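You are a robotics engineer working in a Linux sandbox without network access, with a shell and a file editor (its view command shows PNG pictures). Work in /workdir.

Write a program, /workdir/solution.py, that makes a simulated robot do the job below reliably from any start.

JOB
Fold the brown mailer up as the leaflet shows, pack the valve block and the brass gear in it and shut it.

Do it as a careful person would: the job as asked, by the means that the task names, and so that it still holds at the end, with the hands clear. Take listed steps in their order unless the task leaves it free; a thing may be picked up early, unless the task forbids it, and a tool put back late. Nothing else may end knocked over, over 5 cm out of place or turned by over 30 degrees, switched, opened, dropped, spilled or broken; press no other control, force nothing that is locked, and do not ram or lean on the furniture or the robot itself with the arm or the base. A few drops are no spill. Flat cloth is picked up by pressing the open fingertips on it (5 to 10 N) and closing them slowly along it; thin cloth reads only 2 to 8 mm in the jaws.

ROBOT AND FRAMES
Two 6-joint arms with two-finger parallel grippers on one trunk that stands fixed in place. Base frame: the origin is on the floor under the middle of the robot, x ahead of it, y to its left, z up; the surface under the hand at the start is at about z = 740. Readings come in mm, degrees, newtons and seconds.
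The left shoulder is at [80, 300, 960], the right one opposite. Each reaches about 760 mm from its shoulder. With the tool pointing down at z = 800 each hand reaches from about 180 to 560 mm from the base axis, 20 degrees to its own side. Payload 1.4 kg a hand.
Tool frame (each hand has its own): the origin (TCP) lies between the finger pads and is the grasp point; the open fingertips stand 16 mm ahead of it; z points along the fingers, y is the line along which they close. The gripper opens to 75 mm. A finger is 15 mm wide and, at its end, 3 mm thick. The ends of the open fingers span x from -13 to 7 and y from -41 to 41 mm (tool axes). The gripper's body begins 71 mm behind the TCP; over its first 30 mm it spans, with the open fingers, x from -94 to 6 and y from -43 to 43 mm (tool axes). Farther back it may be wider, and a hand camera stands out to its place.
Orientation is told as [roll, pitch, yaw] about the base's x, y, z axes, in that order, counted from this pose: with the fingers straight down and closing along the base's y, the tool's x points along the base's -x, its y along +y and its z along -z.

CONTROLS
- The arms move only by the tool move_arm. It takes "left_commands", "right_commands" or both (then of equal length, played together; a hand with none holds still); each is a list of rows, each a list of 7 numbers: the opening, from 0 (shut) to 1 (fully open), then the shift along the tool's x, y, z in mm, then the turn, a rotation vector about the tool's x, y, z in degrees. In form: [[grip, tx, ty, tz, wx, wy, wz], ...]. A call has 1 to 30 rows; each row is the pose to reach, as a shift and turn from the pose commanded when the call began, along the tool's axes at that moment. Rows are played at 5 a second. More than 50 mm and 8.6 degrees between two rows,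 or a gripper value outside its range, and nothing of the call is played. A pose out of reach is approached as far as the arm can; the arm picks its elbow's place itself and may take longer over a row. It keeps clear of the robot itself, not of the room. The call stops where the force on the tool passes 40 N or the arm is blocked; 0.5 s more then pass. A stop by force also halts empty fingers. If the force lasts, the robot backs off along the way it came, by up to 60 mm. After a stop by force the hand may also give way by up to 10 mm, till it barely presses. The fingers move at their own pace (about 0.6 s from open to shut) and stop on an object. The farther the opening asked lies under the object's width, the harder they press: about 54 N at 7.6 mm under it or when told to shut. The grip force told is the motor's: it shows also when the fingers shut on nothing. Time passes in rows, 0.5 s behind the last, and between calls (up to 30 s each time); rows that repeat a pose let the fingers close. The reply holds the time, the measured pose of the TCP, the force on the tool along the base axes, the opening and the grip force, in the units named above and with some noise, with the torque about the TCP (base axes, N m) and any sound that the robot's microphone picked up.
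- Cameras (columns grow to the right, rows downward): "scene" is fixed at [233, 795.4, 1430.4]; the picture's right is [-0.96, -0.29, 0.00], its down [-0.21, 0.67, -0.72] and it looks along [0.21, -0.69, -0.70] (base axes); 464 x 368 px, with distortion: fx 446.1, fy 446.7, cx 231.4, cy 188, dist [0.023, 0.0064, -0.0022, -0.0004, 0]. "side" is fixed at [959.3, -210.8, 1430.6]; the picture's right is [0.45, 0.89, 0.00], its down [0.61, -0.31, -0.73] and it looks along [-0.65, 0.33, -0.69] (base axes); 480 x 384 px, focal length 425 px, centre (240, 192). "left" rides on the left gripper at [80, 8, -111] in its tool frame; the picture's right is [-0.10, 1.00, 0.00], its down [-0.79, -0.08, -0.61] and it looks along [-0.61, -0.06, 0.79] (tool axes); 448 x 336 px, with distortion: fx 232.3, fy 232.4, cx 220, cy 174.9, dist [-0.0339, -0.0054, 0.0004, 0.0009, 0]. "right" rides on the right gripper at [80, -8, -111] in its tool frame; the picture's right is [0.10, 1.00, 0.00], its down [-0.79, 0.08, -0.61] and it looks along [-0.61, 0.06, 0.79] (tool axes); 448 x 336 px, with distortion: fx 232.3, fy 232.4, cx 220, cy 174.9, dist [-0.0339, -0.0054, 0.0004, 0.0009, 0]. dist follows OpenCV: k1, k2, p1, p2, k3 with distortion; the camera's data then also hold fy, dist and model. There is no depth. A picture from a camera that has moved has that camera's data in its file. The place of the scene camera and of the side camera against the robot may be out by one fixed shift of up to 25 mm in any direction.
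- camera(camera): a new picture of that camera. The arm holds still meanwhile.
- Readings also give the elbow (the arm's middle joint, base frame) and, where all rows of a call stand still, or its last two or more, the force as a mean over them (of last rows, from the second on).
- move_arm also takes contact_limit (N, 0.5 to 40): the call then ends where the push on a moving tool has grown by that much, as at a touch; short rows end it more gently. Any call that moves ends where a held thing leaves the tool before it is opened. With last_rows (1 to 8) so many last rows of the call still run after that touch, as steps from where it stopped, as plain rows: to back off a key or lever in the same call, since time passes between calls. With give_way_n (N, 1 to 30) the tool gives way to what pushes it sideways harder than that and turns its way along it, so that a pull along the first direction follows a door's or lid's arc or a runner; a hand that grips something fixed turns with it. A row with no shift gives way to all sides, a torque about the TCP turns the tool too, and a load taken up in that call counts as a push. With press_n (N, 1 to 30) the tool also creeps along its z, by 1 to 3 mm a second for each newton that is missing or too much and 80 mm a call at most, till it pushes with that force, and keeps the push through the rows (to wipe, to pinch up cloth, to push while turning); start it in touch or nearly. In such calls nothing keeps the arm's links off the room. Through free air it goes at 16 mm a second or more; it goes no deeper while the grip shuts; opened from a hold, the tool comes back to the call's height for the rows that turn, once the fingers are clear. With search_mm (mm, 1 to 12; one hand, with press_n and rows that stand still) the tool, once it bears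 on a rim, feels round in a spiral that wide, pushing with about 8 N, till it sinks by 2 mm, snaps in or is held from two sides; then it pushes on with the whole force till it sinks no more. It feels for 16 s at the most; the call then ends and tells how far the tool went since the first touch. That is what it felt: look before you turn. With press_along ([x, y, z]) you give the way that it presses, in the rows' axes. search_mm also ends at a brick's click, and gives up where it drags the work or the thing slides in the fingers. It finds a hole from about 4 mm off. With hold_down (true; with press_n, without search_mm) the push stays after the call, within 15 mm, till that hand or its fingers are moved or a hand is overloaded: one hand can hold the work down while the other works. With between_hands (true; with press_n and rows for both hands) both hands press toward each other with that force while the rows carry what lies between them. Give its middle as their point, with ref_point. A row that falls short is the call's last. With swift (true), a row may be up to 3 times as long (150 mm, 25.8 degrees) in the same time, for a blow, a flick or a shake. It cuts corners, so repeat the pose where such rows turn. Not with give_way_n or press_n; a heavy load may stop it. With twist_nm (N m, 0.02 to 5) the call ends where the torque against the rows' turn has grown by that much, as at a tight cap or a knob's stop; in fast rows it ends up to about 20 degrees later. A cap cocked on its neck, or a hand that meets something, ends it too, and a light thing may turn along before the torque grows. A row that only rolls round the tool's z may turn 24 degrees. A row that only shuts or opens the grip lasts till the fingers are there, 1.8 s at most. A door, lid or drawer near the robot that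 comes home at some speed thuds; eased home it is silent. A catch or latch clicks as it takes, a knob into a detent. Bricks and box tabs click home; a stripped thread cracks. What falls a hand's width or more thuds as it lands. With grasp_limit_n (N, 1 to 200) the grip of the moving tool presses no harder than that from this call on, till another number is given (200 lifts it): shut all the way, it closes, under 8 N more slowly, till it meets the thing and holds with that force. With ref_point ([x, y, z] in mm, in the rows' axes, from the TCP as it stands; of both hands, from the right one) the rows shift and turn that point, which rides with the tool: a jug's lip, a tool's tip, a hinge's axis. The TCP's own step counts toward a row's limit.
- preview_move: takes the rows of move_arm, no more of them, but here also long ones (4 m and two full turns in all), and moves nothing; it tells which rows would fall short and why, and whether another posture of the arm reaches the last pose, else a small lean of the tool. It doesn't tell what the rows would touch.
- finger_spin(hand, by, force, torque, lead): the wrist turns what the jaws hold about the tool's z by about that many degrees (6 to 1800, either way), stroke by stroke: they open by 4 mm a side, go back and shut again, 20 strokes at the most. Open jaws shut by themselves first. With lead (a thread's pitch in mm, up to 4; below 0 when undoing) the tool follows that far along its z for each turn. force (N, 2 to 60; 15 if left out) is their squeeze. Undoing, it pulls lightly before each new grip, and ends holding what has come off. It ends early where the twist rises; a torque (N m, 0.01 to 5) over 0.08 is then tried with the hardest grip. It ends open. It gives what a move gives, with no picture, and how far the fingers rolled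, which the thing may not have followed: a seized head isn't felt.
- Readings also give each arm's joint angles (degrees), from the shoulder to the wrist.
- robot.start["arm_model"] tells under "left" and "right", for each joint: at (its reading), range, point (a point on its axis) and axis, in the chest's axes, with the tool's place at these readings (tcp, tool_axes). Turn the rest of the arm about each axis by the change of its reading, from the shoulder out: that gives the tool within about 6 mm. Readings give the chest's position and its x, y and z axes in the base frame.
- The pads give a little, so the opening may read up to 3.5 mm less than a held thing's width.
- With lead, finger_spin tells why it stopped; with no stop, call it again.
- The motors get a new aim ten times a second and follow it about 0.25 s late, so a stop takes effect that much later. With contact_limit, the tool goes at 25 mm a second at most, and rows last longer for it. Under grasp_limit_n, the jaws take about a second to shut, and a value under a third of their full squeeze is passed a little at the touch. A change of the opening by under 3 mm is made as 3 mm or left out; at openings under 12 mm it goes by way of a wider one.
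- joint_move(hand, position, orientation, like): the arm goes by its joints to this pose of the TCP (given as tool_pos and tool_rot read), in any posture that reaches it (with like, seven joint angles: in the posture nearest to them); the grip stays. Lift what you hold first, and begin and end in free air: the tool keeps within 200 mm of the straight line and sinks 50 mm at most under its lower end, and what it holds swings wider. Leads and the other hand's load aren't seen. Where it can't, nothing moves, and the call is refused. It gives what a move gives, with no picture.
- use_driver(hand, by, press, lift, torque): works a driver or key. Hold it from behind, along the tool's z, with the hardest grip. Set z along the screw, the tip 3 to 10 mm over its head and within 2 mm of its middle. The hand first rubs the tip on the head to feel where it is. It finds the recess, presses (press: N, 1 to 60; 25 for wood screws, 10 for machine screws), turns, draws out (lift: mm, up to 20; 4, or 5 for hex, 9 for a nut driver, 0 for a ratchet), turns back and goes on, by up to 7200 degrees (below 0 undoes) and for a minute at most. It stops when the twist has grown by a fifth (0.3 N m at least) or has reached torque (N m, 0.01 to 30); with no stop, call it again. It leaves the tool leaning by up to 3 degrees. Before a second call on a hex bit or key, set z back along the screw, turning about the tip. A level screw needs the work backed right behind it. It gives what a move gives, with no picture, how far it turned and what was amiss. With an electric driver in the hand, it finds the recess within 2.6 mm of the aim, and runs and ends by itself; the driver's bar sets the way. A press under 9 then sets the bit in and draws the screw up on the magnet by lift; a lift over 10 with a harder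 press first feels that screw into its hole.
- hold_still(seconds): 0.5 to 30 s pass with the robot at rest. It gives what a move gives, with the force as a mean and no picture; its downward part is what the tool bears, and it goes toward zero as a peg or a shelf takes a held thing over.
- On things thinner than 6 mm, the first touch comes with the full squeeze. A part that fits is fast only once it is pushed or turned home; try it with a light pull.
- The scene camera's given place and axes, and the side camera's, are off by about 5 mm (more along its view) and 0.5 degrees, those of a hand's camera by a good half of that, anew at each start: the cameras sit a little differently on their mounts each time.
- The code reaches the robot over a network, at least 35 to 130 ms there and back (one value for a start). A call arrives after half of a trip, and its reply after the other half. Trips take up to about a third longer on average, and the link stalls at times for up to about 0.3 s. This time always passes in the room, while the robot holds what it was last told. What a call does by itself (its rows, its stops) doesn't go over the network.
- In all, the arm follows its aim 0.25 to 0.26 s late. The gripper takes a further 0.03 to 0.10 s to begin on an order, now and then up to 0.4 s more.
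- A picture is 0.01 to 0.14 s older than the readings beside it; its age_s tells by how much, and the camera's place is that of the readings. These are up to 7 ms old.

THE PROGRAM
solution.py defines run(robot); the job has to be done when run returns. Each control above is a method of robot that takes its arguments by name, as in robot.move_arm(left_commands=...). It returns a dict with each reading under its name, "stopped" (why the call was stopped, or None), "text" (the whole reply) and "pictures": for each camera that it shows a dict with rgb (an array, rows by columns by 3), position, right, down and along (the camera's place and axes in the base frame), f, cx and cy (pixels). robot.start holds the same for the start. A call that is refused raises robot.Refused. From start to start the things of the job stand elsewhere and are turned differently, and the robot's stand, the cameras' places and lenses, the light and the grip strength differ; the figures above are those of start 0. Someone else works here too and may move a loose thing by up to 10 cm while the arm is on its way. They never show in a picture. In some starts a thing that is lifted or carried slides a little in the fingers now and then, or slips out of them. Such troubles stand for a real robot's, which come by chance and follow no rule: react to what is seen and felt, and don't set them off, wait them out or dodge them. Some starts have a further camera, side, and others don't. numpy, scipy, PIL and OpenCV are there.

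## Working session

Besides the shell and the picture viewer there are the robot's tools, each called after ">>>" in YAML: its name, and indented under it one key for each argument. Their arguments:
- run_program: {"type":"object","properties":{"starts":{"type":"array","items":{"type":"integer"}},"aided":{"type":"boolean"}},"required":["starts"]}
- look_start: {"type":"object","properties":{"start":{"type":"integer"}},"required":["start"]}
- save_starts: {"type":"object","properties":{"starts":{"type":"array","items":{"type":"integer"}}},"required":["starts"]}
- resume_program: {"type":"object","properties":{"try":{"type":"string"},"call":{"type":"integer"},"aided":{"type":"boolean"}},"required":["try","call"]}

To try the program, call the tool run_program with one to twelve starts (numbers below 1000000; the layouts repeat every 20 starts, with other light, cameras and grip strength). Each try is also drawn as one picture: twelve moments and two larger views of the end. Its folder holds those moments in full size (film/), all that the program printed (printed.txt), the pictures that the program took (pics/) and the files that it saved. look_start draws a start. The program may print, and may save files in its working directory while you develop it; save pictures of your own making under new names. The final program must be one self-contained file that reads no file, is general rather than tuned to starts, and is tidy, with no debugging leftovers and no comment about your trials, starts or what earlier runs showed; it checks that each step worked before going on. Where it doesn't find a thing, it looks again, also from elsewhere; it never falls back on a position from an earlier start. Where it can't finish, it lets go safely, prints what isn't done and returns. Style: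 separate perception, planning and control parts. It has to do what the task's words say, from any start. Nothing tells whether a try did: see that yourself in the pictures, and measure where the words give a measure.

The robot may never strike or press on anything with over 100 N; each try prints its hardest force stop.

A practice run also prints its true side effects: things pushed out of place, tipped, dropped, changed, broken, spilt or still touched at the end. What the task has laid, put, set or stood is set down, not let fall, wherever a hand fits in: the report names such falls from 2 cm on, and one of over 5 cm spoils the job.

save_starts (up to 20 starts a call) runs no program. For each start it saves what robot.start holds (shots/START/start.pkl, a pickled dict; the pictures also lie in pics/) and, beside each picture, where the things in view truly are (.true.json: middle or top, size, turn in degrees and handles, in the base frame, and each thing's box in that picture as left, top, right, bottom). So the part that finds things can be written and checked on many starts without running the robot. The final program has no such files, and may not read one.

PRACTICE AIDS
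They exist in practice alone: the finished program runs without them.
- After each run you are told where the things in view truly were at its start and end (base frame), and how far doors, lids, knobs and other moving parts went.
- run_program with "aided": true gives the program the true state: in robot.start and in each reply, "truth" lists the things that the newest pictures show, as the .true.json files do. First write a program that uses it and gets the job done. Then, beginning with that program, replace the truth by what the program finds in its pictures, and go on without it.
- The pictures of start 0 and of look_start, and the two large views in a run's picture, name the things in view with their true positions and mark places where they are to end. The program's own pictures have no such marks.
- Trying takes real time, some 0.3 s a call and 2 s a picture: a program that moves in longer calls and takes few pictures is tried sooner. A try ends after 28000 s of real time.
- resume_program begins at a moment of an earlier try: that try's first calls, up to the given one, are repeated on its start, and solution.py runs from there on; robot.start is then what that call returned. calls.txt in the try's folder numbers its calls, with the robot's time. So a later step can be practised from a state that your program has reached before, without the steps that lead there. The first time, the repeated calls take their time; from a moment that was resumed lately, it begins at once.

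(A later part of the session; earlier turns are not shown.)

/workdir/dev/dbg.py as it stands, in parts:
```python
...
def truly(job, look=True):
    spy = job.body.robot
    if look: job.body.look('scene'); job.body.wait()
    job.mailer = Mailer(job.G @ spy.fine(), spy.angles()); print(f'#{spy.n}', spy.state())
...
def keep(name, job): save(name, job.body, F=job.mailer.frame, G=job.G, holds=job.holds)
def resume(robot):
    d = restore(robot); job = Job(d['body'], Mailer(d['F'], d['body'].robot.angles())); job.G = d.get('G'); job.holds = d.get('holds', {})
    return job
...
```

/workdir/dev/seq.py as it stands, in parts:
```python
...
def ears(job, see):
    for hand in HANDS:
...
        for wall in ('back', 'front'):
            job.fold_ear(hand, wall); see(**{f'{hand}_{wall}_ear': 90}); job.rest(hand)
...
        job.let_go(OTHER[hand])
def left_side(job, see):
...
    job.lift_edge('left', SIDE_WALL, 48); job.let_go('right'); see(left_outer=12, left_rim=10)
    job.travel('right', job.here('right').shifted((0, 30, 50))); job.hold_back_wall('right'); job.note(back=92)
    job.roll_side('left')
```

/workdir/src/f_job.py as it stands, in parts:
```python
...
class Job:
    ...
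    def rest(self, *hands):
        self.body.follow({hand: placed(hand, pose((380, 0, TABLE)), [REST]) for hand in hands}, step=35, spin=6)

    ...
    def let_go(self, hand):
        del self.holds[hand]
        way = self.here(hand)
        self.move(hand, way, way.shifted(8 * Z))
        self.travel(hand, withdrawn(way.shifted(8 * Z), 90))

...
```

```bash
cd /workdir && cat src/c_perception.py src/d_planning.py
```

```text
# ======================================================================
# Perception
# ======================================================================


class View:
    """A picture, where its camera stood, and which of its pixels the robot hides."""

    def __init__(self, picture, hand=None, joints=None):
        self.hand, self.joints = hand, joints
        self.rgb = picture["rgb"]
        axes = np.c_[picture["right"], picture["down"], picture["along"]]
        self.reported = self.pose = pose(picture["position"], nearest_rotation(axes))
        self.focal = np.array([picture["f"], picture.get("fy", picture["f"])])
        self.centre = np.array([picture["cx"], picture["cy"]])
        self.dist = np.array(picture.get("dist", np.zeros(5)), float)
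        logs = np.log(self.rgb.astype(np.float32) + 10)
        self.warmth = logs[..., 0] - (logs[..., 1] + logs[..., 2]) / 2
        self.light = logs.mean(2)
        self.hidden = np.zeros(self.light.shape, np.uint8)

    def project(self, points, at=None):
        """Pixels and depths of points of the base frame."""
        local = apply(inverse(self.pose if at is None else at), points)
        depth = local[..., 2]
        x, y = np.moveaxis(local[..., :2] / np.maximum(depth, 1.0)[..., None], -1, 0)
        k1, k2, p1, p2, k3 = self.dist
        r = np.minimum(x * x + y * y, 2.5)
        gain = 1 + r * (k1 + r * (k2 + r * k3))
        bent = np.stack([x * gain + 2 * p1 * x * y + p2 * (r + 2 * x * x),
                         y * gain + 2 * p2 * x * y + p1 * (r + 2 * y * y)], -1)
        return bent * self.focal + self.centre, depth

    def hide(self, parts, margin):
        """Marks the pixels that these convex bodies cover."""
        covered = np.zeros_like(self.hidden)
        for part in parts:
            pixels, depth = self.project(part)
            if (depth > 5).sum() >= 3:
                hull = cv2.convexHull(np.clip(pixels[depth > 5], -3000, 3000).astype(np.int32))
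                cv2.fillConvexPoly(covered, hull, 1)
        self.hidden |= cv2.dilate(covered, np.ones((2 * margin + 1,) * 2, np.uint8))

    def sample(self, image, pixels):
        """Values of an image at pixels, and whether these can be seen."""
        maps = np.clip(pixels, -99, 9999).astype(np.float32).reshape(-1, pixels.shape[-2], 2)
        values = cv2.remap(image, maps, None, cv2.INTER_LINEAR, borderMode=cv2.BORDER_REPLICATE)
        seen = cv2.remap(self.hidden, maps, None, cv2.INTER_NEAREST, borderValue=1) == 0
        return values.reshape(pixels.shape[:-1] + image.shape[2:]), seen.reshape(pixels.shape[:-1])


def _edge_samples(step=4.0):
    """Points along the panels' borders: panel, point and outward direction in the flat blank."""
    panels, points, outward = [], [], []
    for index, outline in enumerate(OUTLINES.values()):
        following = np.roll(outline, -1, 0)
        normal = np.sign(np.cross(outline, following).sum(0)[2]) * Z
        for a, b in zip(outline, following):
            count = int(np.linalg.norm(b - a) // step)
            panels += [index] * count
            points += [a + (b - a) * (k + 0.5) / count for k in range(count)]
            outward += [np.cross(unit(b - a), normal)] * count
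    return np.array(panels), np.array(points), np.array(outward)


def _within(outline, points):
    """Which points lie inside a polygon."""
    x, y = points[..., 0, None], points[..., 1, None]
    a, b = outline, np.roll(outline, -1, 0)
    crossing = a[:, 0] + (y - a[:, 1]) * (b[:, 0] - a[:, 0]) / (b[:, 1] - a[:, 1] + 1e-9)
    return (((a[:, 1] > y) != (b[:, 1] > y)) & (x < crossing)).sum(-1) % 2 == 1


EDGE_PANEL, EDGE_POINT, EDGE_OUTWARD = _edge_samples()
ON_RIM_OF_BLANK = ~np.any([_within(outline, EDGE_POINT + reach * EDGE_OUTWARD)
                           for outline in OUTLINES.values() for reach in (2, 5, 8)], 0)


def find_steps(view, image, pixels, normals, reach, least):
    """How far along each normal the image drops most steeply, and where it does so clearly."""
    steps = np.arange(-reach - 3, reach + 3.01, 0.5)
    line = pixels[:, None] + steps[:, None] * normals[:, None]
    across = normals[:, None, ::-1] * (1, -1)
    profiles, seen = view.sample(image, np.array([line + k * across for k in (-1.5, 0, 1.5)]))
    drop = cv2.filter2D(profiles.mean(0), -1, np.array([[1, 1, 1, 1, 0.7, 0, -0.7, -1, -1, -1, -1]]) / 4.7)
    usable = cv2.erode(seen[1].astype(np.uint8), np.ones((1, 11), np.uint8)) > 0
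    drop[~usable | (np.abs(steps) > reach)] = 0
    best = np.clip(np.argmax(drop * np.exp(-0.35 * (steps / reach) ** 2), 1), 1, len(steps) - 2)
    before, peak, after = (drop[np.arange(len(best)), best + k] for k in (-1, 0, 1))
    offsets = steps[best] + 0.5 * np.clip(0.5 * (before - after) / (before - 2 * peak + after - 1e-9), -1, 1)
    return offsets, (peak > least) & (before > 0) & (after > 0)


class Sighting:
    """The pose of a hand's camera against the flat blank, fitted to the blank's outline."""

    def __init__(self, view, frame, place):
        """place: numbers the spots where the blank has lain"""
        self.view, self.place = view, place
        points = apply(frame, EDGE_POINT[ON_RIM_OF_BLANK])
        outward = EDGE_OUTWARD[ON_RIM_OF_BLANK] @ frame[:3, :3].T
        camera = view.pose
        for reach in (40, 30, 20, 12, 8, 5, 4, 4):
            pixels, depth = view.project(points, camera)
            along = unit(view.project(points + np.cross(Z, outward), camera)[0] - pixels)
            normals = along[:, ::-1] * (1, -1)
            normals *= np.sign(((view.project(points + outward, camera)[0] - pixels) * normals).sum(1))[:, None]
            thickness = np.abs(((view.project(points + Z * CARD / 2, camera)[0] - pixels) * normals).sum(1))
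            offsets, found = find_steps(view, view.warmth, pixels, normals, reach, 0.12)
            found &= depth > 30
            targets = pixels + normals * (offsets - thickness)[:, None]

            def misses(x):
                moved = view.project(points[found], camera @ small_motion(x))[0]
                return ((moved - targets[found]) * normals[found]).sum(1)

            for _ in range(4):
                miss = misses(np.zeros(6))
                jac = np.array([(misses(0.01 * e) - miss) / 0.01 for e in np.eye(6)]).T
                weighted = jac.T / (1 + (6 * miss / reach) ** 2)
                information = weighted @ jac + np.diag([1, 1, 1, 10, 10, 10]) * reach ** 2 / 500
                camera = camera @ small_motion(-np.linalg.solve(information, weighted @ miss))
        self.camera = inverse(frame) @ camera
        self.support = int((np.abs(miss) < 1).sum())
        self.good = self.support > 70 and self.support > 0.7 * len(miss)
        spread = np.linalg.inv(information) + np.diag([0.5, 0.5, 0.5, 0.15, 0.15, 0.15]) ** 2
        self.weight = np.linalg.cholesky(np.linalg.inv(spread)).T


def calibrate(calibrations, frames, sightings):
    """Both arms' calibrations and the blank's frames that agree best with the sightings."""
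    def unpack(x):
        fitted = {hand: Calibration(calibrations[hand].model, x[12 * k:12 * k + 12]) for k, hand in enumerate(HANDS)}
        return fitted, [on_table(*spot, TABLE) for spot in x[24:].reshape(-1, 3)]

    known = {}

    def camera(calibration, view):
        key = id(view), calibration.errors.tobytes()
        if key not in known:
            known[key] = calibration.camera(view.joints, view.reported)
        return known[key]

    def misses(x):
        fitted, spots = unpack(x)
        rows = [s.weight @ motion_vector(inverse(spots[s.place] @ s.camera) @ camera(fitted[s.view.hand], s.view))
                for s in sightings]
        return np.concatenate(rows + [x[:24] / np.tile(Calibration.SPREAD, 2), (x - start)[24:] / 100])

    start = np.concatenate([calibrations[hand].errors for hand in HANDS] + [(*f[:2, 3], yaw_of(f)) for f in frames])
    return unpack(least_squares(misses, start, loss="soft_l1", f_scale=2.5, max_nfev=10).x)


# ======================================================================
# Planning: tool poses for the left hand in the mailer's frame; the right hand mirrors them
# ======================================================================

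MIRROR = np.diag([1.0, -1.0, 1.0, 1.0])


def attitude(lean, swing=0.0, spin=0.0):
    """The hand leans outward by lean, that lean is swung toward the robot, and the hand spins about its fingers."""
    return turn(Z, swing) @ turn(X, -lean) @ from_rpy(0, 0, spin)


class Way(NamedTuple):
    """A way point: the tool's pose, the opening, and the force with which a point of the tool pushes."""
    pose: np.ndarray
    opening: float
    force: np.ndarray = np.zeros(3)
    point: np.ndarray = TIP

    def shifted(self, shift):
        return self._replace(pose=pose(shift) @ self.pose)

    def pushing(self, force):
        return self._replace(force=np.array(force, float))

    def toward(self, other, share):
        rot = between(self.pose, other.pose, share)[:3, :3]
        opening, force, point, place = (a + share * (b - a) for a, b in zip(
            (*self[1:], apply(self.pose, self.point)), (*other[1:], apply(other.pose, other.point))))
        return Way(pose(place - rot @ point, rot), opening, force, point)


def fingertip_at(place, rot, opening=0.0, finger=1):
    """The way point that puts the inner edge of one fingertip at a place."""
    point = TIP + finger * opening / 2 * Y
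    return Way(pose(np.array(place, float) - rot @ point, rot), opening, point=point)


def placed(hand, frame, path):
    """A path planned for the left hand, for this hand in the base frame."""
    flip = np.eye(4) if hand == "left" else MIRROR
    return [Way(frame @ flip @ way.pose @ flip, way.opening, (frame @ flip)[:3, :3] @ way.force, apply(flip, way.point))
            for way in path]


def unplaced(hand, frame, way):
    """The reverse of placed, for one way point."""
    flip = np.eye(4) if hand == "left" else MIRROR
    return placed(hand, flip @ inverse(frame) @ flip, [way])[0]


def withdrawn(way, distance):
    """A way point drawn back along the fingers."""
    return way.shifted(-distance * way.pose[:3, 2])


def looking_at(target, distance, rot):
    """The tool pose that aims the hand's camera at a point."""
    return pose(target - rot @ (CAMERA_AT + distance * CAMERA_ALONG), rot)


CREASE_MOMENT = 1.95  # N mm for each mm of a crease's length
ABOVE_TABLE = 2.0


def finger_attitude(heading, tilt, lean):
    """The fingers close along a heading; the hand leans along it, and tilts across it to its camera's side."""
    return turn(Z, heading) @ turn(X, -lean) @ turn(Y, -tilt) @ from_rpy(0, 0, 0)


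class Flap(NamedTuple):
    """A flap that lies flat and is lifted by its edge with the inner face of one open finger."""
    hinge: np.ndarray
    outward: np.ndarray
    length: float
    moment: float
    thrust: float
    rot: np.ndarray
    finger: int

    def way(self, reach, height, push=(0, 0), across=0.0, rot=None, opening=OPENING):
        place = self.hinge + reach * self.outward + height * Z + across * Y
        way = fingertip_at(place, self.rot if rot is None else rot, opening, self.finger)
        return way.pushing(push[0] * self.outward + push[1] * Z)

    def catching(self):
        """Down beside the edge and against it; the finger stays on the table till it bears on the edge."""
        beside, thrust = self.length + 6, min(self.thrust, 9)
        return [self.way(beside, 10), self.way(beside, ABOVE_TABLE, (0, -4)),
                self.way(self.length, ABOVE_TABLE, (-thrust, -5)), self.way(self.length, ABOVE_TABLE, (-thrust, -3)),
                self.way(self.length, ABOVE_TABLE, (-thrust, -1)), self.way(self.length, ABOVE_TABLE, (-thrust, 0)),
                self.way(self.length, ABOVE_TABLE + 1, (-self.thrust, 0))]

    def on_edge(self, angle, share=1.0):
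        """The fingertip bears on the edge, along the flap; friction carries the flap."""
        along, across = share * self.thrust, share * min(1, angle / 13) * self.moment / self.length
        push = -along * cos(angle) - across * sin(angle), across * cos(angle) - along * sin(angle)
        return self.way(self.length * cos(angle), ABOVE_TABLE + self.length * sin(angle), push)

    def on_pad(self, angle, **more):
        """The edge of the raised flap lies against the finger's pad."""
        across = self.moment / self.length
        along = np.interp(angle, (25, 60), (1.2, 0)) * across
        push = -along * cos(angle) - across * sin(angle), across * cos(angle) - along * sin(angle)
        return self.way(self.length * cos(angle) + CARD / 2 * sin(angle), self.length * sin(angle) - 16, push, **more)

    def on_face(self, angle, lever, moment, **more):
        force = moment / lever
        return self.way(lever * cos(angle) + CARD / 2 * sin(angle), CARD / 2 * (1 - cos(angle)) + lever * sin(angle),
                        (-force * sin(angle), force * cos(angle)), **more)


WALL_MOMENT = CREASE_MOMENT * 2 * EAR_HINGE
FRONT = Flap(np.array([-HALF_DEPTH, 24, 0]), -X, WALL, WALL_MOMENT, 10, finger_attitude(-90, 15, -5), -1)
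BACK_EAR = Flap(np.array([83, EAR_HINGE, 0]), Y, EAR, CREASE_MOMENT * 58, 8, finger_attitude(0, 12, 6), 1)
SIDE_WALL = Flap(np.array([0, HALF_WIDTH, 0]), Y, 129.8, CREASE_MOMENT * 115, 5, finger_attitude(0, 25, 5), 1)


def holding(u, v, tilt=35.0, back=8.0):
    """Shut fingertips on the card; the hand is narrow along u."""
    return fingertip_at((u, v, CARD + 5 * sin(tilt) + 3 * sin(back)), finger_attitude(-90, tilt, -back))


HOLDING_IN_LINE = holding(36, -8, 35, -20)
HOLDING_ASIDE = fingertip_at((0, 42, CARD + 2.5), finger_attitude(0, 18, 14))
REST = Way(pose((-60, 300, 200), finger_attitude(-45, 10, 0)), OPENING)


def lift_path(flap, angle):
    """From the caught edge up to an angle."""
    return [flap.on_edge(a) for a in np.linspace(0, angle, int(angle // 6) + 1)[1:]]


def sprung_back(angle):
    """Where a crease comes to rest after it was folded to an angle."""
    return 0.57 * (angle - 12)


def release_path(flap, angle):
    """Back down to where the flap rests, and off its edge."""
    rest = sprung_back(angle)
    back = [flap.on_edge(a, share) for a, share in zip(np.linspace(angle, rest, 4), (0.7, 0.5, 0.3, 0))]
    return back + [back[-1].shifted(10 * flap.outward + 3 * Z)]


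def wall_moment(angle):
    """What it takes to hold a wall at an angle; near the floor its ears press on the side walls."""
    return np.interp(angle, (0, 13, 133, 146), (0, 1, 1, 2.5)) * WALL_MOMENT


def sweep(way_at, start, end, step=8):
    return [way_at(a) for a in np.linspace(start, end, int(abs(end - start) // step) + 2)]


def slack(path):
    return [way.pushing((0, 0, 0)) for way in path]


def behind_back_wall(angle, lever, v, gap):
    """A place outside the back wall, or the lid that goes on from it, and the push that holds the wall there."""
    bend = min(angle, 13) * max(0, 1 - WALL / lever)
    outward = np.array([sin(angle + bend), 0, -cos(angle + bend)])
    top = np.array([HALF_DEPTH + WALL * cos(angle), v, CARD / 2 + WALL * sin(angle)])
    place = top + (lever - WALL) * np.cross(outward, Y) + (CARD / 2 + gap) * outward
    return place, -outward * wall_moment(angle) / lever


def ear_root_path():
    """One open finger slides in under the raised ear, wedges it up and lifts the back wall by the ear's root."""
    flat, steep, thrust = attitude(62, 10), attitude(38, 5), np.array([0, -6, 0])
    path = [fingertip_at((u, v, z), flat, OPENING) for u, v, z in ((95, 165, 50), (97, 152, 9), (104, 112, 5))]
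    path += [fingertip_at((106, v, 3), rot, OPENING).pushing(thrust * k) for v, rot, k in ((103, flat, 0.5), (98, steep, 1))]
    for angle in (0, 6, 13, 22, 32, 42, 52):
        place, push = behind_back_wall(angle, 49.5, 98, -3)
        path.append(fingertip_at(place, turn(Y, -0.8 * angle) @ steep, OPENING).pushing(push + thrust))
    return path


def at_back_wall(angle):
    """Shut fingers carry the lid's far end over, and move down to the wall for the last of the way."""
    share = np.interp(angle, (80, 115), (0, 1))
    rot = between(pose(rot=attitude(72, 10)), pose(rot=finger_attitude(-90, 42, 5)), share)[:3, :3]
    place, push = behind_back_wall(angle, np.interp(angle, (95, 115, 138), (176, 125, 66)), 84 - 20 * share, 7 - 3.5 * share)
    point = TIP - 24 * (1 - share) * Z
    return Way(pose(place - rot @ point, rot), 0.0, push, point)


def at_front_wall(angle):
    """The near finger pushes the wall over; the wall's top passes between the fingers."""
    rot = finger_attitude(-90, np.interp(angle, (40, 80), (15, 35)), -np.interp(angle, (100, 150), (5, 10)))
    more = dict(rot=rot, across=np.interp(angle, (70, 130), (0, 22)), opening=np.interp(angle, (45, 100), (OPENING, 24)))
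    return FRONT.on_pad(angle, **more) if angle < 85 else FRONT.on_face(angle, np.interp(angle, (110, 140), (45, 50)), 0.7 * WALL_MOMENT, **more)


def nudging_front_wall(angle):
    return FRONT.on_face(angle, 50, 0.3 * WALL_MOMENT, rot=finger_attitude(-90, 38, -25), across=36, opening=0).shifted(-3 * X)


def ear_pose(wall, wall_angle, angle):
    return Mailer(np.eye(4), {wall: wall_angle, f"left {wall} ear": angle}).panel_poses()[f"left {wall} ear"]


def at_ear(wall, wall_angle, angle):
    """Shut fingers on the outer face of the left ear of the front or back wall."""
    panel, lever = ear_pose(wall, wall_angle, angle), 40
    if wall == "front":
        u, gap = -HALF_DEPTH - np.interp(angle, (30, 110), (30, 20)), 5.5
        rot = finger_attitude(-90, np.interp(angle, (60, 130), (42, 38)), np.interp(angle, (0, 150), (-8, 8)))
    else:
        u, gap = HALF_DEPTH + np.interp(angle, (20, 90), (36, 25)), 4
        rot = finger_attitude(0, np.interp(angle, (20, 100), (12, 32)), np.interp(angle, (10, 90, 150), (62, 30, 25)))
    place = apply(panel, (u, EAR_HINGE + lever, -gap))
    return fingertip_at(place, rot).pushing(panel[:3, 2] * CREASE_MOMENT * 58 / lever)


def on_back_ear(wall_angle, opening=0.0):
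    """The fingers take the back wall's ear by its faces and turn with the wall."""
    place = apply(ear_pose("back", wall_angle, 90), (HALF_DEPTH + 33, EAR_HINGE + 37, CARD / 2))
    return fingertip_at(place, finger_attitude(0, wall_angle - 45, 0), opening, 0)


def at_side(angle):
    """Up to 90 degrees the side rises as one; from there to 270 the inner wall rolls over, ending between the fingers."""
    bend = max(angle - 90, 0)
    angles = {"left outer": min(angle, 90), "left rim": min(bend, 90), "left inner": max(bend - 90, 0)}
    panel = Mailer(np.eye(4), angles).panel_poses()["left inner"]
    lever = np.interp(angle, (200, 260), (45, 34))
    rot = finger_attitude(0, np.interp(angle, (10, 70, 150), (12, 30, 38)), np.interp(angle, (10, 90, 180, 250), (62, 22, 18, 0)))
    place = apply(panel, (0, 168.1 + lever, -np.interp(angle, (90, 180, 230), (5, 3, 0))))
    across = (HALF_WIDTH + CARD / 2 - place[1]) / rot[1, 1]
    opening = np.interp(angle, (90, 130), (0, 60)) if angle < 180 else min(60, across + 2)
    force = CREASE_MOMENT * 112 / (lever + np.interp(angle, (90, 105), (70, 3))) * panel[:3, 2]
    if angle > 180:
        force[1] = -np.interp(angle, (180, 240), (0, 2))
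    return fingertip_at(place, rot, opening, -1).pushing(force)
```

```bash
cd /workdir && cat src/e_control.py src/f_job.py; cat dev/seq.py dev/dbg.py dev/build.sh dev/x10.py dev/x11.py
```

```text
# ======================================================================
# Control
# ======================================================================


class Trouble(Exception):
    """A step did not go as planned."""


class Hand:
    """One arm: what it last read and what it was last told."""

    def __init__(self, name, start):
        self.name = name
        self.model = ArmModel(start["arm_model"][name], np.array(start["chest position"]))
        self.calibration = Calibration(self.model)
        self.read(start)
        self.halt(min(self.width, OPENING))

    def read(self, reply):
        self.reading = pose(reply[f"{self.name}_tool_pos"], from_rpy(*reply[f"{self.name}_tool_rot"]))
        self.joints = np.array(reply[f"{self.name}_joint angles"])[ArmModel.JOINTS]
        self.width = reply[f"{self.name}_gripper_width"]
        self.squeeze = reply[f"{self.name}_gripper_force"]
        self.force = np.array(reply[f"{self.name}_ft_force"])
        self.torque = np.array(reply[f"{self.name}_ft_torque"])

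    def push(self, point):
        """The force with which a point of the tool pushes; the joints with least friction count most."""
        tool, points, axes = self.model.chain(self.joints)
        borne = np.cross(axes, (tool[:3, 3] - points) / 1000) @ self.force + axes @ self.torque
        levers = np.cross(axes, (apply(tool, point) - points) / 1000)
        return -np.linalg.lstsq(levers / ArmModel.DRAG[:, None], borne / ArmModel.DRAG, rcond=None)[0]

    @property
    def pose(self):
        """Where the tool truly is."""
        return self.calibration.correction(self.joints) @ self.reading

    def halt(self, opening):
        """The command now stands where the tool is."""
        self.command, self.aim = self.reading, Way(self.pose, opening)
        self.aimed_joints, self.heading = self.joints + self.calibration.offsets(self.joints), np.zeros(6)

    def command_for(self, way, slow=True):
        """The pose to command next: it makes up for calibration, friction and the force wanted."""
        joints = self.model.solve(way.pose, self.aimed_joints)[0]
        self.heading = np.clip(self.heading + (joints - self.aimed_joints) / 0.4, -1, 1) * slow
        lead = (self.model.FRICTION * self.heading - self.calibration.offsets(joints)
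                + self.model.deflection(joints, apply(way.pose, way.point), way.force))
        self.aim, self.aimed_joints = way, joints
        return self.model.chain(joints + lead)[0] @ inverse(self.model.chain(joints)[0]) @ way.pose


class Body:
    """Moves the hands through true poses and takes pictures."""

    def __init__(self, robot):
        self.robot = robot
        self.hands = {name: Hand(name, robot.start) for name in HANDS}
        self.cameras = set(robot.start["pictures"])
        self.heard = []

    def __getitem__(self, name):
        return self.hands[name]

    def _take_in(self, reply):
        for hand in self.hands.values():
            hand.read(reply)
        self.heard += [str(value) for key, value in reply.items() if "sound" in key and value]

    def _rows(self, paths, step, spin):
        """Paths of equal length, cut in step into way points of one row each."""
        rows = [{name: self[name].aim for name in paths}]
        for ways in zip(*paths.values()):
            last, count = rows[-1], 1
            for name, way in zip(paths, ways):
                change = motion_vector(inverse(last[name].pose) @ way.pose)
                count = max(count, np.linalg.norm(change[:3]) / step, np.linalg.norm(change[3:]) / spin,
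                            np.linalg.norm(way.force - last[name].force) / 4)
            count = int(np.ceil(count))
            rows += [{name: last[name].toward(way, k / count) for name, way in zip(paths, ways)}
                     for k in range(1, count + 1)]
        return rows[1:]

    def _send(self, order, names, **arguments):
        try:
            reply = order(**arguments)
            self._take_in(reply)
            reasons = [reply["stopped"]] + [f"{key}: {value}" for key, value in reply.items() if "out of reach" in key]
        except self.robot.Refused as refusal:
            reasons = [str(refusal)]
        for reason in filter(None, reasons):
            for name in names:
                self[name].halt(self[name].aim.opening)
            raise Trouble(f"a move did not get through ({reason})")

    def follow(self, paths, step=10.0, spin=5.0, **options):
        """Plays a path for each hand named; step and spin limit the mm and degrees of a row."""
        rows = self._rows(paths, step, spin)
        for first in range(0, len(rows), 30):
            arguments = {}
            for name in paths:
                hand, origin = self[name], inverse(self[name].command)
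                arguments[f"{name}_commands"] = table = []
                for row in rows[first:first + 30]:
                    hand.command = hand.command_for(row[name])
                    grip = float(np.clip(row[name].opening / OPENING, 0, 1))
                    table.append([grip] + motion_vector(origin @ hand.command).tolist())
            self._send(self.robot.move_arm, paths, **arguments, **options)

    def move(self, name, *path, **options):
        self.follow({name: path}, **options)

    def grip(self, name, opening, **options):
        self.move(name, *[self[name].aim._replace(opening=opening)] * 3, **options)

    def jump(self, name, way):
        """Through free air, by the joints; the opening stays."""
        hand = self[name]
        hand.command = hand.command_for(way._replace(opening=hand.aim.opening), slow=False)
        self._send(self.robot.joint_move, [name], hand=name, position=hand.command[:3, 3].tolist(),
                   orientation=to_rpy(hand.command[:3, :3]).tolist())

    def wait(self, seconds=0.5):
        self._take_in(self.robot.hold_still(seconds=seconds))

    def look(self, camera):
        picture = self.robot.camera(camera=camera)["pictures"][camera]
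        if camera in HANDS:
            view = View(picture, camera, self[camera].joints)
            view.pose = self[camera].calibration.camera(view.joints, view.reported)
        else:
            view = View(picture)
        for name, hand in self.hands.items():
            parts = [apply(hand.pose, part) for part in hand_parts(hand.width)]
            view.hide(parts[:-1] if name == camera else parts + hand.model.links(hand.joints), 7)
        return view


# ======================================================================
# The job
# ======================================================================

HOLD_FORCE = 18.0


class Job:
    """The steps of the job; self.mailer is what was last seen of the mailer."""

    def __init__(self, body, mailer):
        self.body, self.mailer = body, mailer
        self.holds = {}

    def place(self, hand, *path):
        return placed(hand, self.mailer.frame, path)

    def move(self, hand, *path, **options):
        """Plays a path planned in the mailer's frame; a hand that holds the mailer pushes against it."""
        paths = {hand: self.place(hand, *path)}
        if OTHER[hand] in self.holds:
            hold = self.holds[OTHER[hand]]
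            paths[OTHER[hand]] = [hold.pushing(hold.force - 0.85 * way.force * (1, 1, 0)) for way in paths[hand]]
        self.body.follow(paths, **options)

    def travel(self, hand, *path):
        self.move(hand, *path, step=35, spin=6)

    def here(self, hand):
        """The way point that a hand aims at, in the mailer's frame."""
        return unplaced(hand, self.mailer.frame, self.body[hand].aim).pushing((0, 0, 0))

    def rest(self, *hands):
        self.body.follow({hand: placed(hand, pose((380, 0, TABLE)), [REST]) for hand in hands}, step=35, spin=6)

    def hold(self, hand, way, force=HOLD_FORCE):
        self.travel(hand, withdrawn(way, 90), withdrawn(way, 12))
        self.move(hand, way, way.pushing(-force * Z))
        self.holds[hand] = self.body[hand].aim

    def let_go(self, hand):
        del self.holds[hand]
        way = self.here(hand)
        self.move(hand, way, way.shifted(8 * Z))
        self.travel(hand, withdrawn(way.shifted(8 * Z), 90))

    def drag(self, goal, grips):
        """Both hands press on the card and slide it to a frame."""
        start = self.mailer.frame
        self.body.follow({hand: self.place(hand, withdrawn(grips[hand], 90), withdrawn(grips[hand], 12)) for hand in HANDS},
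                         step=35, spin=6)
        paths = {}
        for hand in HANDS:
            ways = [placed(hand, between(start, goal, share), [grips[hand]])[0] for share in np.linspace(0, 1, 5)]
            push = 5.5 * unit(ways[-1].pose[:3, 3] - ways[0].pose[:3, 3]) - 8 * Z
            paths[hand] = ([ways[0].pushing(-8 * Z)] + [way.pushing(push) for way in ways]
                           + [ways[-1].pushing(push), ways[-1], ways[-1].shifted(10 * Z)])
        self.body.follow(paths)
        self.mailer = Mailer(goal, self.mailer.angles)
        self.body.follow({hand: self.place(hand, withdrawn(self.here(hand), 90)) for hand in HANDS}, step=35)

    def lift_edge(self, hand, flap, angle):
        """Catches a flap's edge and lifts it; tells whether the finger still has it."""
        self.travel(hand, flap.way(flap.length + 6, 80), flap.way(flap.length + 6, 20))
        self.move(hand, *flap.catching(), *lift_path(flap, angle), step=4)
        way = self.body[hand].aim
        ahead = (apply(self.body[hand].pose, way.point) - apply(way.pose, way.point)) @ unit(way.force)
        self.move(hand, *release_path(flap, angle))
        return ahead

    def note(self, **angles):
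        self.mailer = self.mailer.folded({name.replace("_", " "): angle for name, angle in angles.items()})

    def push_front_wall(self, hand, start, to):
        entry = slack([at_front_wall(start)])[0]
        self.travel(hand, entry.shifted((-10, 0, 90)), entry.shifted((-10, 0, 15)))
        path = sweep(at_front_wall, start, to)
        self.move(hand, entry.shifted(-10 * X), entry, *path, path[-1])
        self.trace(hand, "front")
        self.move(hand, *slack(sweep(at_front_wall, to, 80)))
        self.travel(hand, self.here(hand).shifted((0, 10, 70)))

    def nudge_front_wall(self, hand):
        path = sweep(nudging_front_wall, 55, 96)
        self.travel(hand, withdrawn(path[0], 90), withdrawn(path[0], 25))
        self.move(hand, *path, path[-1])
        self.trace(hand, "nudge")
        self.move(hand, *slack(path[::-3]), withdrawn(slack(path)[1], 60))

    def fold_ear(self, hand, wall, to=170):
        def way_at(angle):
            stands = self.mailer.angles[wall]
            return at_ear(wall, stands - np.interp(angle, (110, 160), (0, 10 if wall == "front" else 4)), angle)
        start = self.mailer.angles[f"{hand} {wall} ear"]
        entry = slack([way_at(start)])[0]
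        behind = -10 * ear_pose(wall, self.mailer.angles[wall], start)[:3, 2]
        self.travel(hand, withdrawn(entry, 90).shifted(behind + 30 * Z), withdrawn(entry, 35).shifted(behind))
        self.move(hand, entry.shifted(behind), entry, *sweep(way_at, start, to), way_at(to))
        self.trace(hand, wall)
        self.move(hand, *slack(sweep(way_at, to, 80)))
        self.travel(hand, withdrawn(self.here(hand), 90))

    def hold_back_wall(self, hand):
        start = self.mailer.angles["back"]
        entry = on_back_ear(start, 40)
        self.travel(hand, entry.shifted((-70, 0, 80)), entry.shifted((-35, 0, 40)))
        self.move(hand, entry)
        self.move(hand, *[on_back_ear(start)] * 5, grasp_limit_n=200)
        self.trace(hand, "pinch")
        self.move(hand, *sweep(lambda angle: on_back_ear(angle).pushing(-np.interp(angle, (start, 70), (4, 12)) * Z), start, 92))
        self.holds[hand] = self.body[hand].aim
        self.trace(hand, "up")

    def roll_side(self, hand):
        entry = slack([at_side(8)])[0]
        self.travel(hand, withdrawn(entry, 60).shifted(40 * Z), withdrawn(entry, 35))
        self.move(hand, entry, *sweep(at_side, 8, 150))
        self.trace(hand, "150")
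        self.move(hand, *sweep(at_side, 150, 268))
        self.trace(hand, "268")
        self.move(hand, *[self.here(hand)._replace(opening=0)] * 5, grasp_limit_n=25)
        self.trace(hand, "squeeze")

    def trace(self, hand, tag):
        sh(self, hand, tag)
def front(job, see):
    job.rest('left'); job.travel('right', withdrawn(HOLDING_IN_LINE, 90).shifted((-30, 0, 20))); job.hold('right', HOLDING_IN_LINE, 16); see()
    job.lift_edge('left', FRONT, 80); see(front=38)
    job.push_front_wall('left', job.mailer.angles['front'], 167); see(front=90, left_front_ear=-48, right_front_ear=-48)
    job.rest('left'); job.let_go('right')
def ears(job, see):
    for hand in HANDS:
        job.rest(hand); job.travel(OTHER[hand], withdrawn(HOLDING_ASIDE, 120).shifted(30 * Y)); job.hold(OTHER[hand], HOLDING_ASIDE, 14)
        for wall in ('back', 'front'):
            job.fold_ear(hand, wall); see(**{f'{hand}_{wall}_ear': 90}); job.rest(hand)
        if hand == 'right': job.nudge_front_wall(hand); job.rest(hand); see(front=90)
        job.let_go(OTHER[hand])
def left_side(job, see):
    job.rest('left'); job.travel('right', withdrawn(HOLDING_ASIDE, 120).shifted(30 * Y)); job.hold('right', HOLDING_ASIDE, 14)
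    job.lift_edge('left', SIDE_WALL, 48); job.let_go('right'); see(left_outer=12, left_rim=10)
    job.travel('right', job.here('right').shifted((0, 30, 50))); job.hold_back_wall('right'); job.note(back=92)
    job.roll_side('left')


# ---------------------------------------------------------------- development helpers
import pickle, base64, time, traceback
np.set_printoptions(precision=1, suppress=True, linewidth=200)
AB = {'front wall': 'front', 'back wall': 'back', 'lid': 'lid', 'tuck flap': 'tuck'}
for _h in HANDS:
    AB.update({f'{_h} front ear': f'{_h} front ear', f'{_h} back ear': f'{_h} back ear', f'{_h} outer wall': f'{_h} outer',
               f'{_h} wall top': f'{_h} rim', f'{_h} inner wall': f'{_h} inner', f'{_h} lid wing': f'{_h} wing'})
def short(n): return ''.join(x[0] for x in n.split()) if ' ' in n else n[0].upper()
class Spy:
    def __init__(s, robot, n=0):
        s.r = robot; s.start = robot.start; s.Refused = robot.Refused; s.n = n; s.T = {}; s.fresh = set(); s.last = dict(robot.start); s.take(robot.start)
    def take(s, r):
        s.last.update(r)
        for t in r.get('truth', []): s.T[t['name'].replace('brown mailer ', '')] = t
        if 'truth' in r: s.fresh = {AB.get(t['name'].replace('brown mailer ', '')) for t in r['truth']}
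    def __getattr__(s, name):
        def call(**kw):
            if name != 'preview_move' or True: s.n += 1
            r = getattr(s.r, name)(**kw); s.take(r)
            extra = {k: v for k, v in r.items() if not k.startswith(('left_', 'right_', 'chest', 'truth', 'pict', 'text', 'time', 'stopped', 'taken', 'left joints', 'right joints'))}
            if extra or r.get('stopped'): print(f'#{s.n} EXTRA', str(extra)[:200], r.get('stopped'))
            return r
        return call
    def frame(s):
        m = s.T['brown mailer']; return on_table(*m['centre'][:2], m['yaw'] + 90, TABLE)
    def fine(s):
        A, B = [(0, 0)], [s.T['brown mailer']['centre'][:2]]
        for k, p in (('front wall', (-56.5, 0)), ('back wall', (56.5, 0)), ('left outer wall', (0, 98.2)), ('right outer wall', (0, -98.2))):
            if k in s.T and np.linalg.norm(apply(s.frame(), (*p, 0))[:2] - s.T[k]['pivot'][:2]) < 4: A.append(p); B.append(s.T[k]['pivot'][:2])
        if len(A) < 3: return s.frame()
        a, b = np.array(A) @ (1, 1j), np.array(B) @ (1, 1j); r = ((b - b.mean()) * (a - a.mean()).conj()).sum(); r /= abs(r); c = b.mean() - r * a.mean()
        return on_table(c.real, c.imag, np.degrees(np.angle(r)), TABLE)
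    def angles(s): return {v: s.T[k]['now'] for k, v in AB.items() if k in s.T}
    def state(s):
        m = s.T.get('brown mailer')
        if not m: return ''
        f = s.fine()
        return f"{f[0,3]:.1f} {f[1,3]:.1f} y{yaw_of(f):.1f} t{m['tilt']} " + ' '.join(f"{short(k)}={v:.0f}{'' if k in s.fresh else '?'}" for k, v in s.angles().items() if abs(v) >= 1.5)
def show(body, frame, h, tag=''):
    H = body[h]; tip = H.aim.point; I = inverse(frame); r = lambda v: ' '.join(f'{x:.1f}' for x in v)
    print(f"#{body.robot.n} {tag} {h[0]} tip={r(apply(I @ H.pose, tip))} err={r(apply(I @ H.pose, tip) - apply(I @ H.aim.pose, tip))} P={r(H.push(tip) @ frame[:3, :3])} |F|={np.linalg.norm(H.force):.0f} w={H.width:.0f}/{H.squeeze:.0f} | {body.robot.state()}")
def save(name, body, **more):
    import sys, types
    m = types.ModuleType('sol'); m.__dict__.update(globals()); sys.modules['sol'] = m
    for v in list(globals().values()):
        if isinstance(v, type) and v.__module__ == __name__: v.__module__ = 'sol'
    spy = body.robot; body.robot = None
    pickle.dump(dict(body=body, n=spy.n, T=spy.T, **more), open(f'{name}.pkl', 'wb')); body.robot = spy
    print('SAVED', name, spy.n)
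def restore(robot):
    import io
    class U(pickle.Unpickler):
        def find_class(s, m, n): return globals()[n] if m == 'sol' else super().find_class(m, n)
    d = U(io.BytesIO(base64.b64decode(STATE))).load(); spy = Spy(robot, d['n']); spy.T = {**d['T'], **spy.T}; d['body'].robot = spy
    for H in d['body'].hands.values(): H.read(robot.start)
    return d
def truly(job, look=True):
    spy = job.body.robot
    if look: job.body.look('scene'); job.body.wait()
    job.mailer = Mailer(job.G @ spy.fine(), spy.angles()); print(f'#{spy.n}', spy.state())
def sh(job, h, tag=''): show(job.body, job.mailer.frame, h, tag)
def keep(name, job): save(name, job.body, F=job.mailer.frame, G=job.G, holds=job.holds)
def resume(robot):
    d = restore(robot); job = Job(d['body'], Mailer(d['F'], d['body'].robot.angles())); job.G = d.get('G'); job.holds = d.get('holds', {})
    return job
def run(robot):
    try: main(robot)
    except Exception: print(traceback.format_exc()[-700:])
#!/bin/bash
# dev/build.sh [experiment file] [state pickle]: builds solution.py
cd /workdir
cat src/[a-z]_*.py > solution.py
if [ -n "$1" ]; then
  cat dev/dbg.py >> solution.py
  if [ -n "$2" ]; then echo "STATE='$(base64 -w0 $2)'" >> solution.py; fi
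  cat $1 >> solution.py
fi
python3 -c "import solution"
def main(robot):
    job = resume(robot); body = job.body; spy = body.robot; see = lambda **k: truly(job)
    job.rest('left'); job.travel('right', withdrawn(HOLDING_IN_LINE, 90).shifted((-30, 0, 20))); job.hold('right', HOLDING_IN_LINE, 16); see()
    job.lift_edge('left', FRONT, 80); see(front=38); start = 38; hand = 'left'
    entry = slack([at_front_wall(start)])[0]
    job.move(hand, entry.shifted(-10 * X), entry, *sweep(at_front_wall, start, 132)); keep('s6', job)
    for a in range(136, 186, 4):
        job.move(hand, at_front_wall(a - 2), at_front_wall(a)); H = body['left']
        print(a, apply(inverse(job.mailer.frame) @ H.pose, H.aim.point), H.push(H.aim.point), round(np.linalg.norm(H.force)), spy.angles()['front'], spy.angles()['left front ear'])
        if np.linalg.norm(H.force) > 33: break
    job.move(hand, *slack(sweep(at_front_wall, a, 80))); job.travel(hand, job.here(hand).shifted((0, 10, 70))); see(); keep('s7', job)
def main(robot):
    job = resume(robot); body = job.body; spy = body.robot
    rot = attitude(72, 10)
    def at(a, gap, v=84):
        place, _ = behind_back_wall(a, 150, v, gap); point = TIP - 18 * Z
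        return Way(pose(place - rot @ point, rot), 0., np.zeros(3), point)
    out = []
    for a in (70, 85, 60, 75, 90, 45, 90, 110, 25, 60, 90):
        B = spy.angles()['back']; s = 1 if a > B else -1; g = 7 if s > 0 else -10
        job.travel('left', at(B - 10 * s, g, 215)); job.travel('left', at(B - 10 * s, g))
        job.move('left', *sweep(lambda x: at(x, g), B - 10 * s, a, 5), step=15); b = spy.angles()['back']; L = spy.angles()['lid']; f = 'back' in spy.fresh
        r = a - s * (45 if s > 0 else 35)
        job.move('left', *sweep(lambda x: at(x, g), a, max(r, 40) if s > 0 else min(r, 100), 5), step=15); job.travel('left', job.here('left').shifted((0, 131, 0)))
        body.look('scene'); body.wait(); print(f'{B:.0f} -> {b:.0f}{"" if f else "?"} (L {L:.0f}) -> {spy.angles()["back"]:.1f}   {spy.state()}')
```

```bash
cd /workdir && cat dev/x1.py dev/dry.py dev/chk.py dev/c2.py; echo; cat dev/x2.py dev/x3.py
```

```text
PARK = Way(pose((260, 430, 950), from_rpy(0, 0, 0)), OPENING)
def survey_poses(hand, frame):
    out = []
    for lean, swing, spin, dist, at in ((5, 0, 0, 260, (40, 30)), (45, 0, 0, 260, (60, 40)), (50, 10, -70, 240, (30, 40)), (25, -30, 80, 250, (30, 50)), (35, 60, -10, 250, (30, 40)), (5, 0, -110, 250, (40, 30))):
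        out.append(Way(looking_at(np.array([*at, 0.]), dist, attitude(lean, swing, spin)), OPENING))
    return placed(hand, pose(frame[:3, 3]), out)
def main(robot):
    body = Body(Spy(robot)); spy = body.robot
    body.follow({h: placed(h, np.eye(4), [PARK]) for h in HANDS}, step=40)
    body.look('scene'); F = spy.frame(); S = []
    for h in HANDS:
        for p in survey_poses(h, F):
            if p.pose[2, 3] < 800: p.pose[2, 3] = 800
            body.jump(h, p)
            s = Sighting(body.look(h), F, 0)
            if s.good: S.append(s)
        body.jump(h, placed(h, np.eye(4), [PARK])[0])
    cal, (F2,) = calibrate({h: body[h].calibration for h in HANDS}, [F], S)
    for h in HANDS: body[h].calibration = cal[h]
    body.look('scene'); body.wait()
    save('s1', body, F=F2, F0=F)
    OUT = []
    for y in (60, 200):
      for att in ((0, 0, 0), (0, 0, -90), (0, 0, 80), (45, 0, 0), (45, 90, 0), (45, 90, -90), (30, 90, -90), (45, 50, 0)):
        for z in (760, 860):
            goal = pose((400, y, z), attitude(*att)); H = body['left']
            rows = [goal] + [pose((-k * 8, 0, 0)) @ goal for k in range(1, 30)]
            r = robot.preview_move(left_commands=[[0.] + motion_vector(inverse(H.command) @ g).tolist() for g in rows])
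            OUT.append(dict(y=y, att=att, z=z, r={k: v for k, v in r.items() if k != 'truth'}))
    pickle.dump(OUT, open('prev.pkl', 'wb'))
    F = F2
    P = lambda h, *w: placed(h, F, w)
    hold = fingertip_at((-20, 40, 4), attitude(35, 30, 0))
    body.jump('right', P('right', hold.shifted(50 * Z))[0]); body.grip('right', 0)
    body.move('right', *P('right', hold.shifted(6 * Z))); show(body, F, 'right', 'above')
    for d in (0, 6, 12, 18): body.move('right', *P('right', hold.pushing(-d * Z))); show(body, F, 'right', f'press {d}')
    R = attitude(10); u = 85
    tip = lambda v, z, R=R: fingertip_at((u, v, z), R, 75)
    body.jump('left', P('left', tip(154, 50))[0]); body.move('left', *P('left', tip(154, 8))); show(body, F, 'left', 'above')
    body.move('left', *P('left', tip(154, .5).pushing(-3 * Z))); show(body, F, 'left', 'down')
    for f in (0, 4, 8): body.move('left', *P('left', tip(147, .5).pushing((0, -f - 2, -2)))); show(body, F, 'left', f'f{f}')
    for a in (5, 10, 15, 20, 25, 30, 35, 40, 45): body.move('left', *P('left', tip(95 + 52 * cos(a), .5 + 52 * sin(a)).pushing((0, -8 * cos(a), -8 * sin(a))))); show(body, F, 'left', f'a{a}')
    body.move('left', *P('left', tip(160, 35))); show(body, F, 'left', 'off')
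    body.look('scene'); body.wait()
    save('s2', body, F=F)
exec(open('/workdir/dev/chk.py').read())
class FakeRobot:
    Refused=RuntimeError; start=_st
class FakeBody(Body):
    job=None; quiet=False
    def __init__(s):
        Body.__init__(s,FakeRobot()); s.k=0
        for h in HANDS: s[h].aim=placed(h,pose((380,0,TABLE)),[REST])[0]
    def follow(s,paths,step=10.,spin=5.,**o):
        import traceback
        rows=s._rows(paths,min(step,12),spin); worst={}; s.k+=1
        for i,row in enumerate(rows):
            for h,w in row.items():
                if len(rows)>1 and np.allclose(w.pose,s[h].aim.pose): continue
                H=s[h]; H.aim=w; q,e=H.model.solve(w.pose,H.aimed_joints); H.aimed_joints=H.joints=q; H.reading=w.pose; H.width=w.opening
                P=np.vstack([apply(w.pose,p) for p in parts(w.opening)]); far=apply(inverse(w.pose),P)[:,2]<-20
                m={'reach':(-e,-1),'joint':(np.minimum(q-H.model.range[:,0],H.model.range[:,1]-q).min(),8),'table':(P[far,2].min()-740,12),'shelf':(P[P[:,2]<870][:,0].min(initial=999)-175,8)}
                if step>20:
                    m.update({k+v[-2:]:(float(v[:-2]),10) for k,v in clear(w.pose,w.opening,s.job.mailer,10).items()})
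                o=s[OTHER[h]].aim
                if i%2==0 and np.linalg.norm(o.pose[:3,3]-w.pose[:3,3])<260: m['hands']=(apart(w,o)[0],20)
                for k,(v,lim) in m.items():
                    k=h[0]+':'+k.split('@')[0]
                    if v<lim and v<worst.get(k,(999,))[0]: worst[k]=(round(v),f'{i+1}/{len(rows)}')
        st=[f'{f.name}:{f.lineno}' for f in traceback.extract_stack()[:-1] if f.name not in ('move','travel','<module>')]
        if worst: print(s.k,'>'.join(st[-2:]),'T' if step>20 else 'w',worst)
    def wait(s,*a): pass
def dry(x0=365,y=0,yaw=0,**angles):
    b=FakeBody(); j=Job(b,Mailer(on_table(x0,y,yaw,TABLE))); b.job=j; j.note(**angles); j.trace=lambda *a:None
    for h in HANDS: b[h].aimed_joints=b[h].model.solve(b[h].aim.pose)[0]
    return j
import sys,glob,pickle
sys.path.insert(0,'/workdir/dev')
for f in sorted(glob.glob('/workdir/src/[a-z]_*.py')): exec(open(f).read())
from scipy.spatial import ConvexHull
np.set_printoptions(precision=1,suppress=True,linewidth=220)
_st=pickle.load(open('/workdir/shots/17/start.pkl','rb'))
ARMS={h:ArmModel(_st['arm_model'][h],np.array([0,0,960.])) for h in HANDS}
GRID={}
for n,o in OUTLINES.items():
    g=np.stack(np.meshgrid(np.arange(-120,290,2.5),np.arange(-232,233,2.5),[1.5]),-1).reshape(-1,3)
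    GRID[n]=np.vstack([g[_within(o,g)],o,EDGE_POINT[EDGE_PANEL==list(OUTLINES).index(n)]])
def parts(w):
    return hand_parts(w)+[_cuboid((70,98),(-20,20),(-134,-106)),_cuboid((-20,80),(-12,12),(-128,-112))]
_H={}
def hulls(w):
    w=round(w)
    if w not in _H: _H[w]=[ConvexHull(p).equations for p in parts(w)]
    return _H[w]
def short(n): return ''.join(x[0] for x in n.split()) if ' ' in n else n
def clear(T,w,M,lim=6):
    out={}
    for n,P in M.panel_poses().items():
        q=apply(inverse(T)@P,GRID[n]); q=q[np.linalg.norm(q-[0,0,-70],axis=1)<175]
        if len(q):
            D=np.array([(q@e[:,:3].T+e[:,3]).max(1).min() for e in hulls(w)])-1.5
            if D.min()<lim: out[short(n)]=f"{D.min():.0f}@{'abcdABCDpyWKS'[D.argmin()]}"
    return out
def report(hand,way,M,tag='',q=None):
    T,w=way[:2]; a=ARMS[hand]; q,e=a.solve(T,q); P=np.vstack([apply(T,p) for p in parts(w)])
    far=apply(inverse(T),P)[:,2]<-20
    m=np.minimum(q-a.range[:,0],a.range[:,1]-q)
    pts=a.chain(q)[1]; low=P[P[:,2]<870]
    print(f"{tag:>8} miss={e:.0f} q={q.round().astype(int)} marg={m.min():.0f}(j{m.argmin()}) low={P[far,2].min()-740:.0f} xmin={low[:,0].min(initial=999):.0f} xmax={P[:,0].max():.0f}",' '.join(f'{k}:{v}' for k,v in clear(T,w,M).items()))
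    return q
def apart(a,b):
    """least gap between two hands (ways in the base frame)"""
    from scipy.spatial import Delaunay
    best=(999,)
    for x,y in ((a,b),(b,a)):
        for i,p in enumerate(parts(x.opening)):
            t=np.linspace(0,1,7)[:,None,None,None]; pts=(p[:,None]*t+p[None]*(1-t)).reshape(-1,3)
            q=apply(inverse(y.pose)@x.pose,pts)
            for j,e in enumerate(hulls(y.opening)):
                best=min(best,((q@e[:,:3].T+e[:,3]).max(1).min().round(),'abcdABCDpyWKS'[i],'abcdABCDpyWKS'[j]))
    return best
exec(open('/workdir/dev/dry.py').read()); exec(open('/workdir/dev/seq.py').read())
j=dry(back=39,left_back_ear=27)
front(j,j.note); ears(j,j.note); left_side(j,j.note)

LOG = []
def main(robot):
    body = Body(Spy(robot)); spy = body.robot; rng = np.random.default_rng(0)
    PARK = pose((260, 430, 950), from_rpy(0, 0, 0))
    body.follow({h: placed(h, np.eye(4), [(PARK, OPENING)]) for h in HANDS}, step=40)
    def log(tag):
        for h in HANDS:
            H = body[h]; LOG.append(dict(tag=tag, h=h, cmd=H.command, read=H.reading, q=H.joints, F=H.force, M=np.array(spy.last[h + '_ft_torque'])))
    for p, R in (((380, 200, 830), attitude(10)), ((400, 160, 850), attitude(60, 10)), ((360, 170, 830), attitude(35, 50, -60))):
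        base = pose(p, R)
        for h in HANDS: body.jump(h, placed(h, np.eye(4), [(base, 0)])[0][0])
        log('jump'); cur = base
        for i in range(12):
            cur = pose(base[:3, 3] + rng.uniform(-20, 20, 3), from_rotvec(rng.uniform(-6, 6, 3)) @ R)
            step = (3, 10)[i % 2]
            body.follow({h: placed(h, np.eye(4), [(cur, None)]) for h in HANDS}, step=step, spin=step * .6); log(f'step{step}')
            if i % 8 == 0: body.wait(4); log('wait')
        for d in [1.5] * 6 + [-1.5] * 8:
            cur = pose(d * Z) @ cur; body.follow({h: placed(h, np.eye(4), [(cur, None)]) for h in HANDS}); log('tiny')
    w = fingertip_at((340, 330, 741), attitude(10), 0)
    for h in HANDS: body.jump(h, placed(h, np.eye(4), [raised(w, 60 * Z)])[0][0])
    for d in ((0, 0, 10), (0, 0, -5), (0, 0, -12), (0, 0, -20), (0, 12, -20), (0, -12, -20), (12, 0, -20), (-12, 0, -20), (0, 0, -20), (0, 0, -10), (0, 0, 30)):
        body.follow({h: placed(h, np.eye(4), [raised(w, np.array(d, float))]) for h in HANDS}); log('press')
        if d == (0, 12, -20): body.wait(4); log('presswait')
    body.jump('right', placed('right', np.eye(4), [(PARK, 0)])[0][0])
    for y in (60, 200):
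      for att in ((0, 0, 0), (0, 0, -90), (0, 0, 80), (45, 0, 0), (45, 90, 0), (45, 90, -90), (30, 90, -90), (45, 50, 0)):
        for z in (760, 860):
            goal = pose((400, y, z), attitude(*att)); H = body['left']
            rows = [goal] + [pose((-k * 8, 0, 0)) @ goal for k in range(1, 30)]
            r = spy.preview_move(left_commands=[[0.] + motion_vector(inverse(H.command) @ g).tolist() for g in rows]) if 0 else robot.preview_move(left_commands=[[0.] + motion_vector(inverse(H.command) @ g).tolist() for g in rows])
            LOG.append(dict(tag='prev', y=y, att=att, z=z, r=r))
def run(robot):
    try: main(robot)
    finally: pickle.dump(LOG, open('log.pkl', 'wb'))
def wall(a, h, v, off): return (56.5 + h * cos(a) + off * sin(a), v, max(4, 1.5 + h * sin(a) - off * cos(a)))
def main(robot):
    d = restore(robot); body, F = d['body'], d['F']; body.robot.n = 87
    F = F @ on_table(0, -2, -.7, 0)
    P = lambda h, *w: placed(h, F, w)
    def go(w, tag, **kw): body.move('left', *P('left', w), **kw); show(body, F, 'left', tag)
    R = attitude(58, 30)
    go(fingertip_at((85, 168, 30), R, 75), 'pre'); go(fingertip_at((88, 160, 5), R, 75), 'low')
    for a, v, lean, sw, sp in ((0, 112, 58, 30, 0), (10, 102, 62, 30, 0), (20, 88, 68, 30, 0), (30, 85, 70, 28, 0), (45, 85, 72, 22, 10), (60, 85, 70, 20, 20)):
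        go(fingertip_at(wall(a, 46, v, 1.5), attitude(lean, sw, sp), 75), f'a{a}', step=6)
    body.look('scene')
    go(fingertip_at(wall(30, 46, 85, 1.5), attitude(70, 28), 75), 'back')
    go(fingertip_at(wall(24, 46, 85, 1.5), attitude(68, 28), 75), 'back')
    go(fingertip_at((80, 175, 25), attitude(62, 28), 75), 'out')
    body.grip('left', 0); save('s3', body, F=F)
    go(fingertip_at((105, 165, 20), attitude(62, 0)), 'pre')
    for a, lean, sw in ((24, 62, 0), (40, 70, -5), (55, 75, -15), (70, 75, -15), (90, 68, -15), (105, 60, -15)):
        go(fingertip_at(wall(a, 50, 82, 7), attitude(lean, sw)), f'a{a}', step=6); show(body, F, 'right')
    body.look('scene')
    for a, lean, sw in ((70, 75, -15), (45, 72, -10)): go(fingertip_at(wall(a, 50, 82, 7), attitude(lean, sw)), f'a{a}')
    go(fingertip_at((100, 175, 30), attitude(70, 0)), 'out')
    save('s4', body, F=F)
```

```bash
cd /workdir
cat > dev/x12.py <<'E'
def main(robot):
    job = resume(robot); body = job.body; spy = body.robot; see = lambda **k: truly(job)
    job.rest('left'); job.let_go('right')
    ears(job, see); keep('s8', job)
    left_side(job, see); keep('s9', job)
E
cat dev/seq.py >> dev/x12.py; dev/build.sh dev/x12.py runs/050_start17/s7.pkl
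```

```text
(no output)
```

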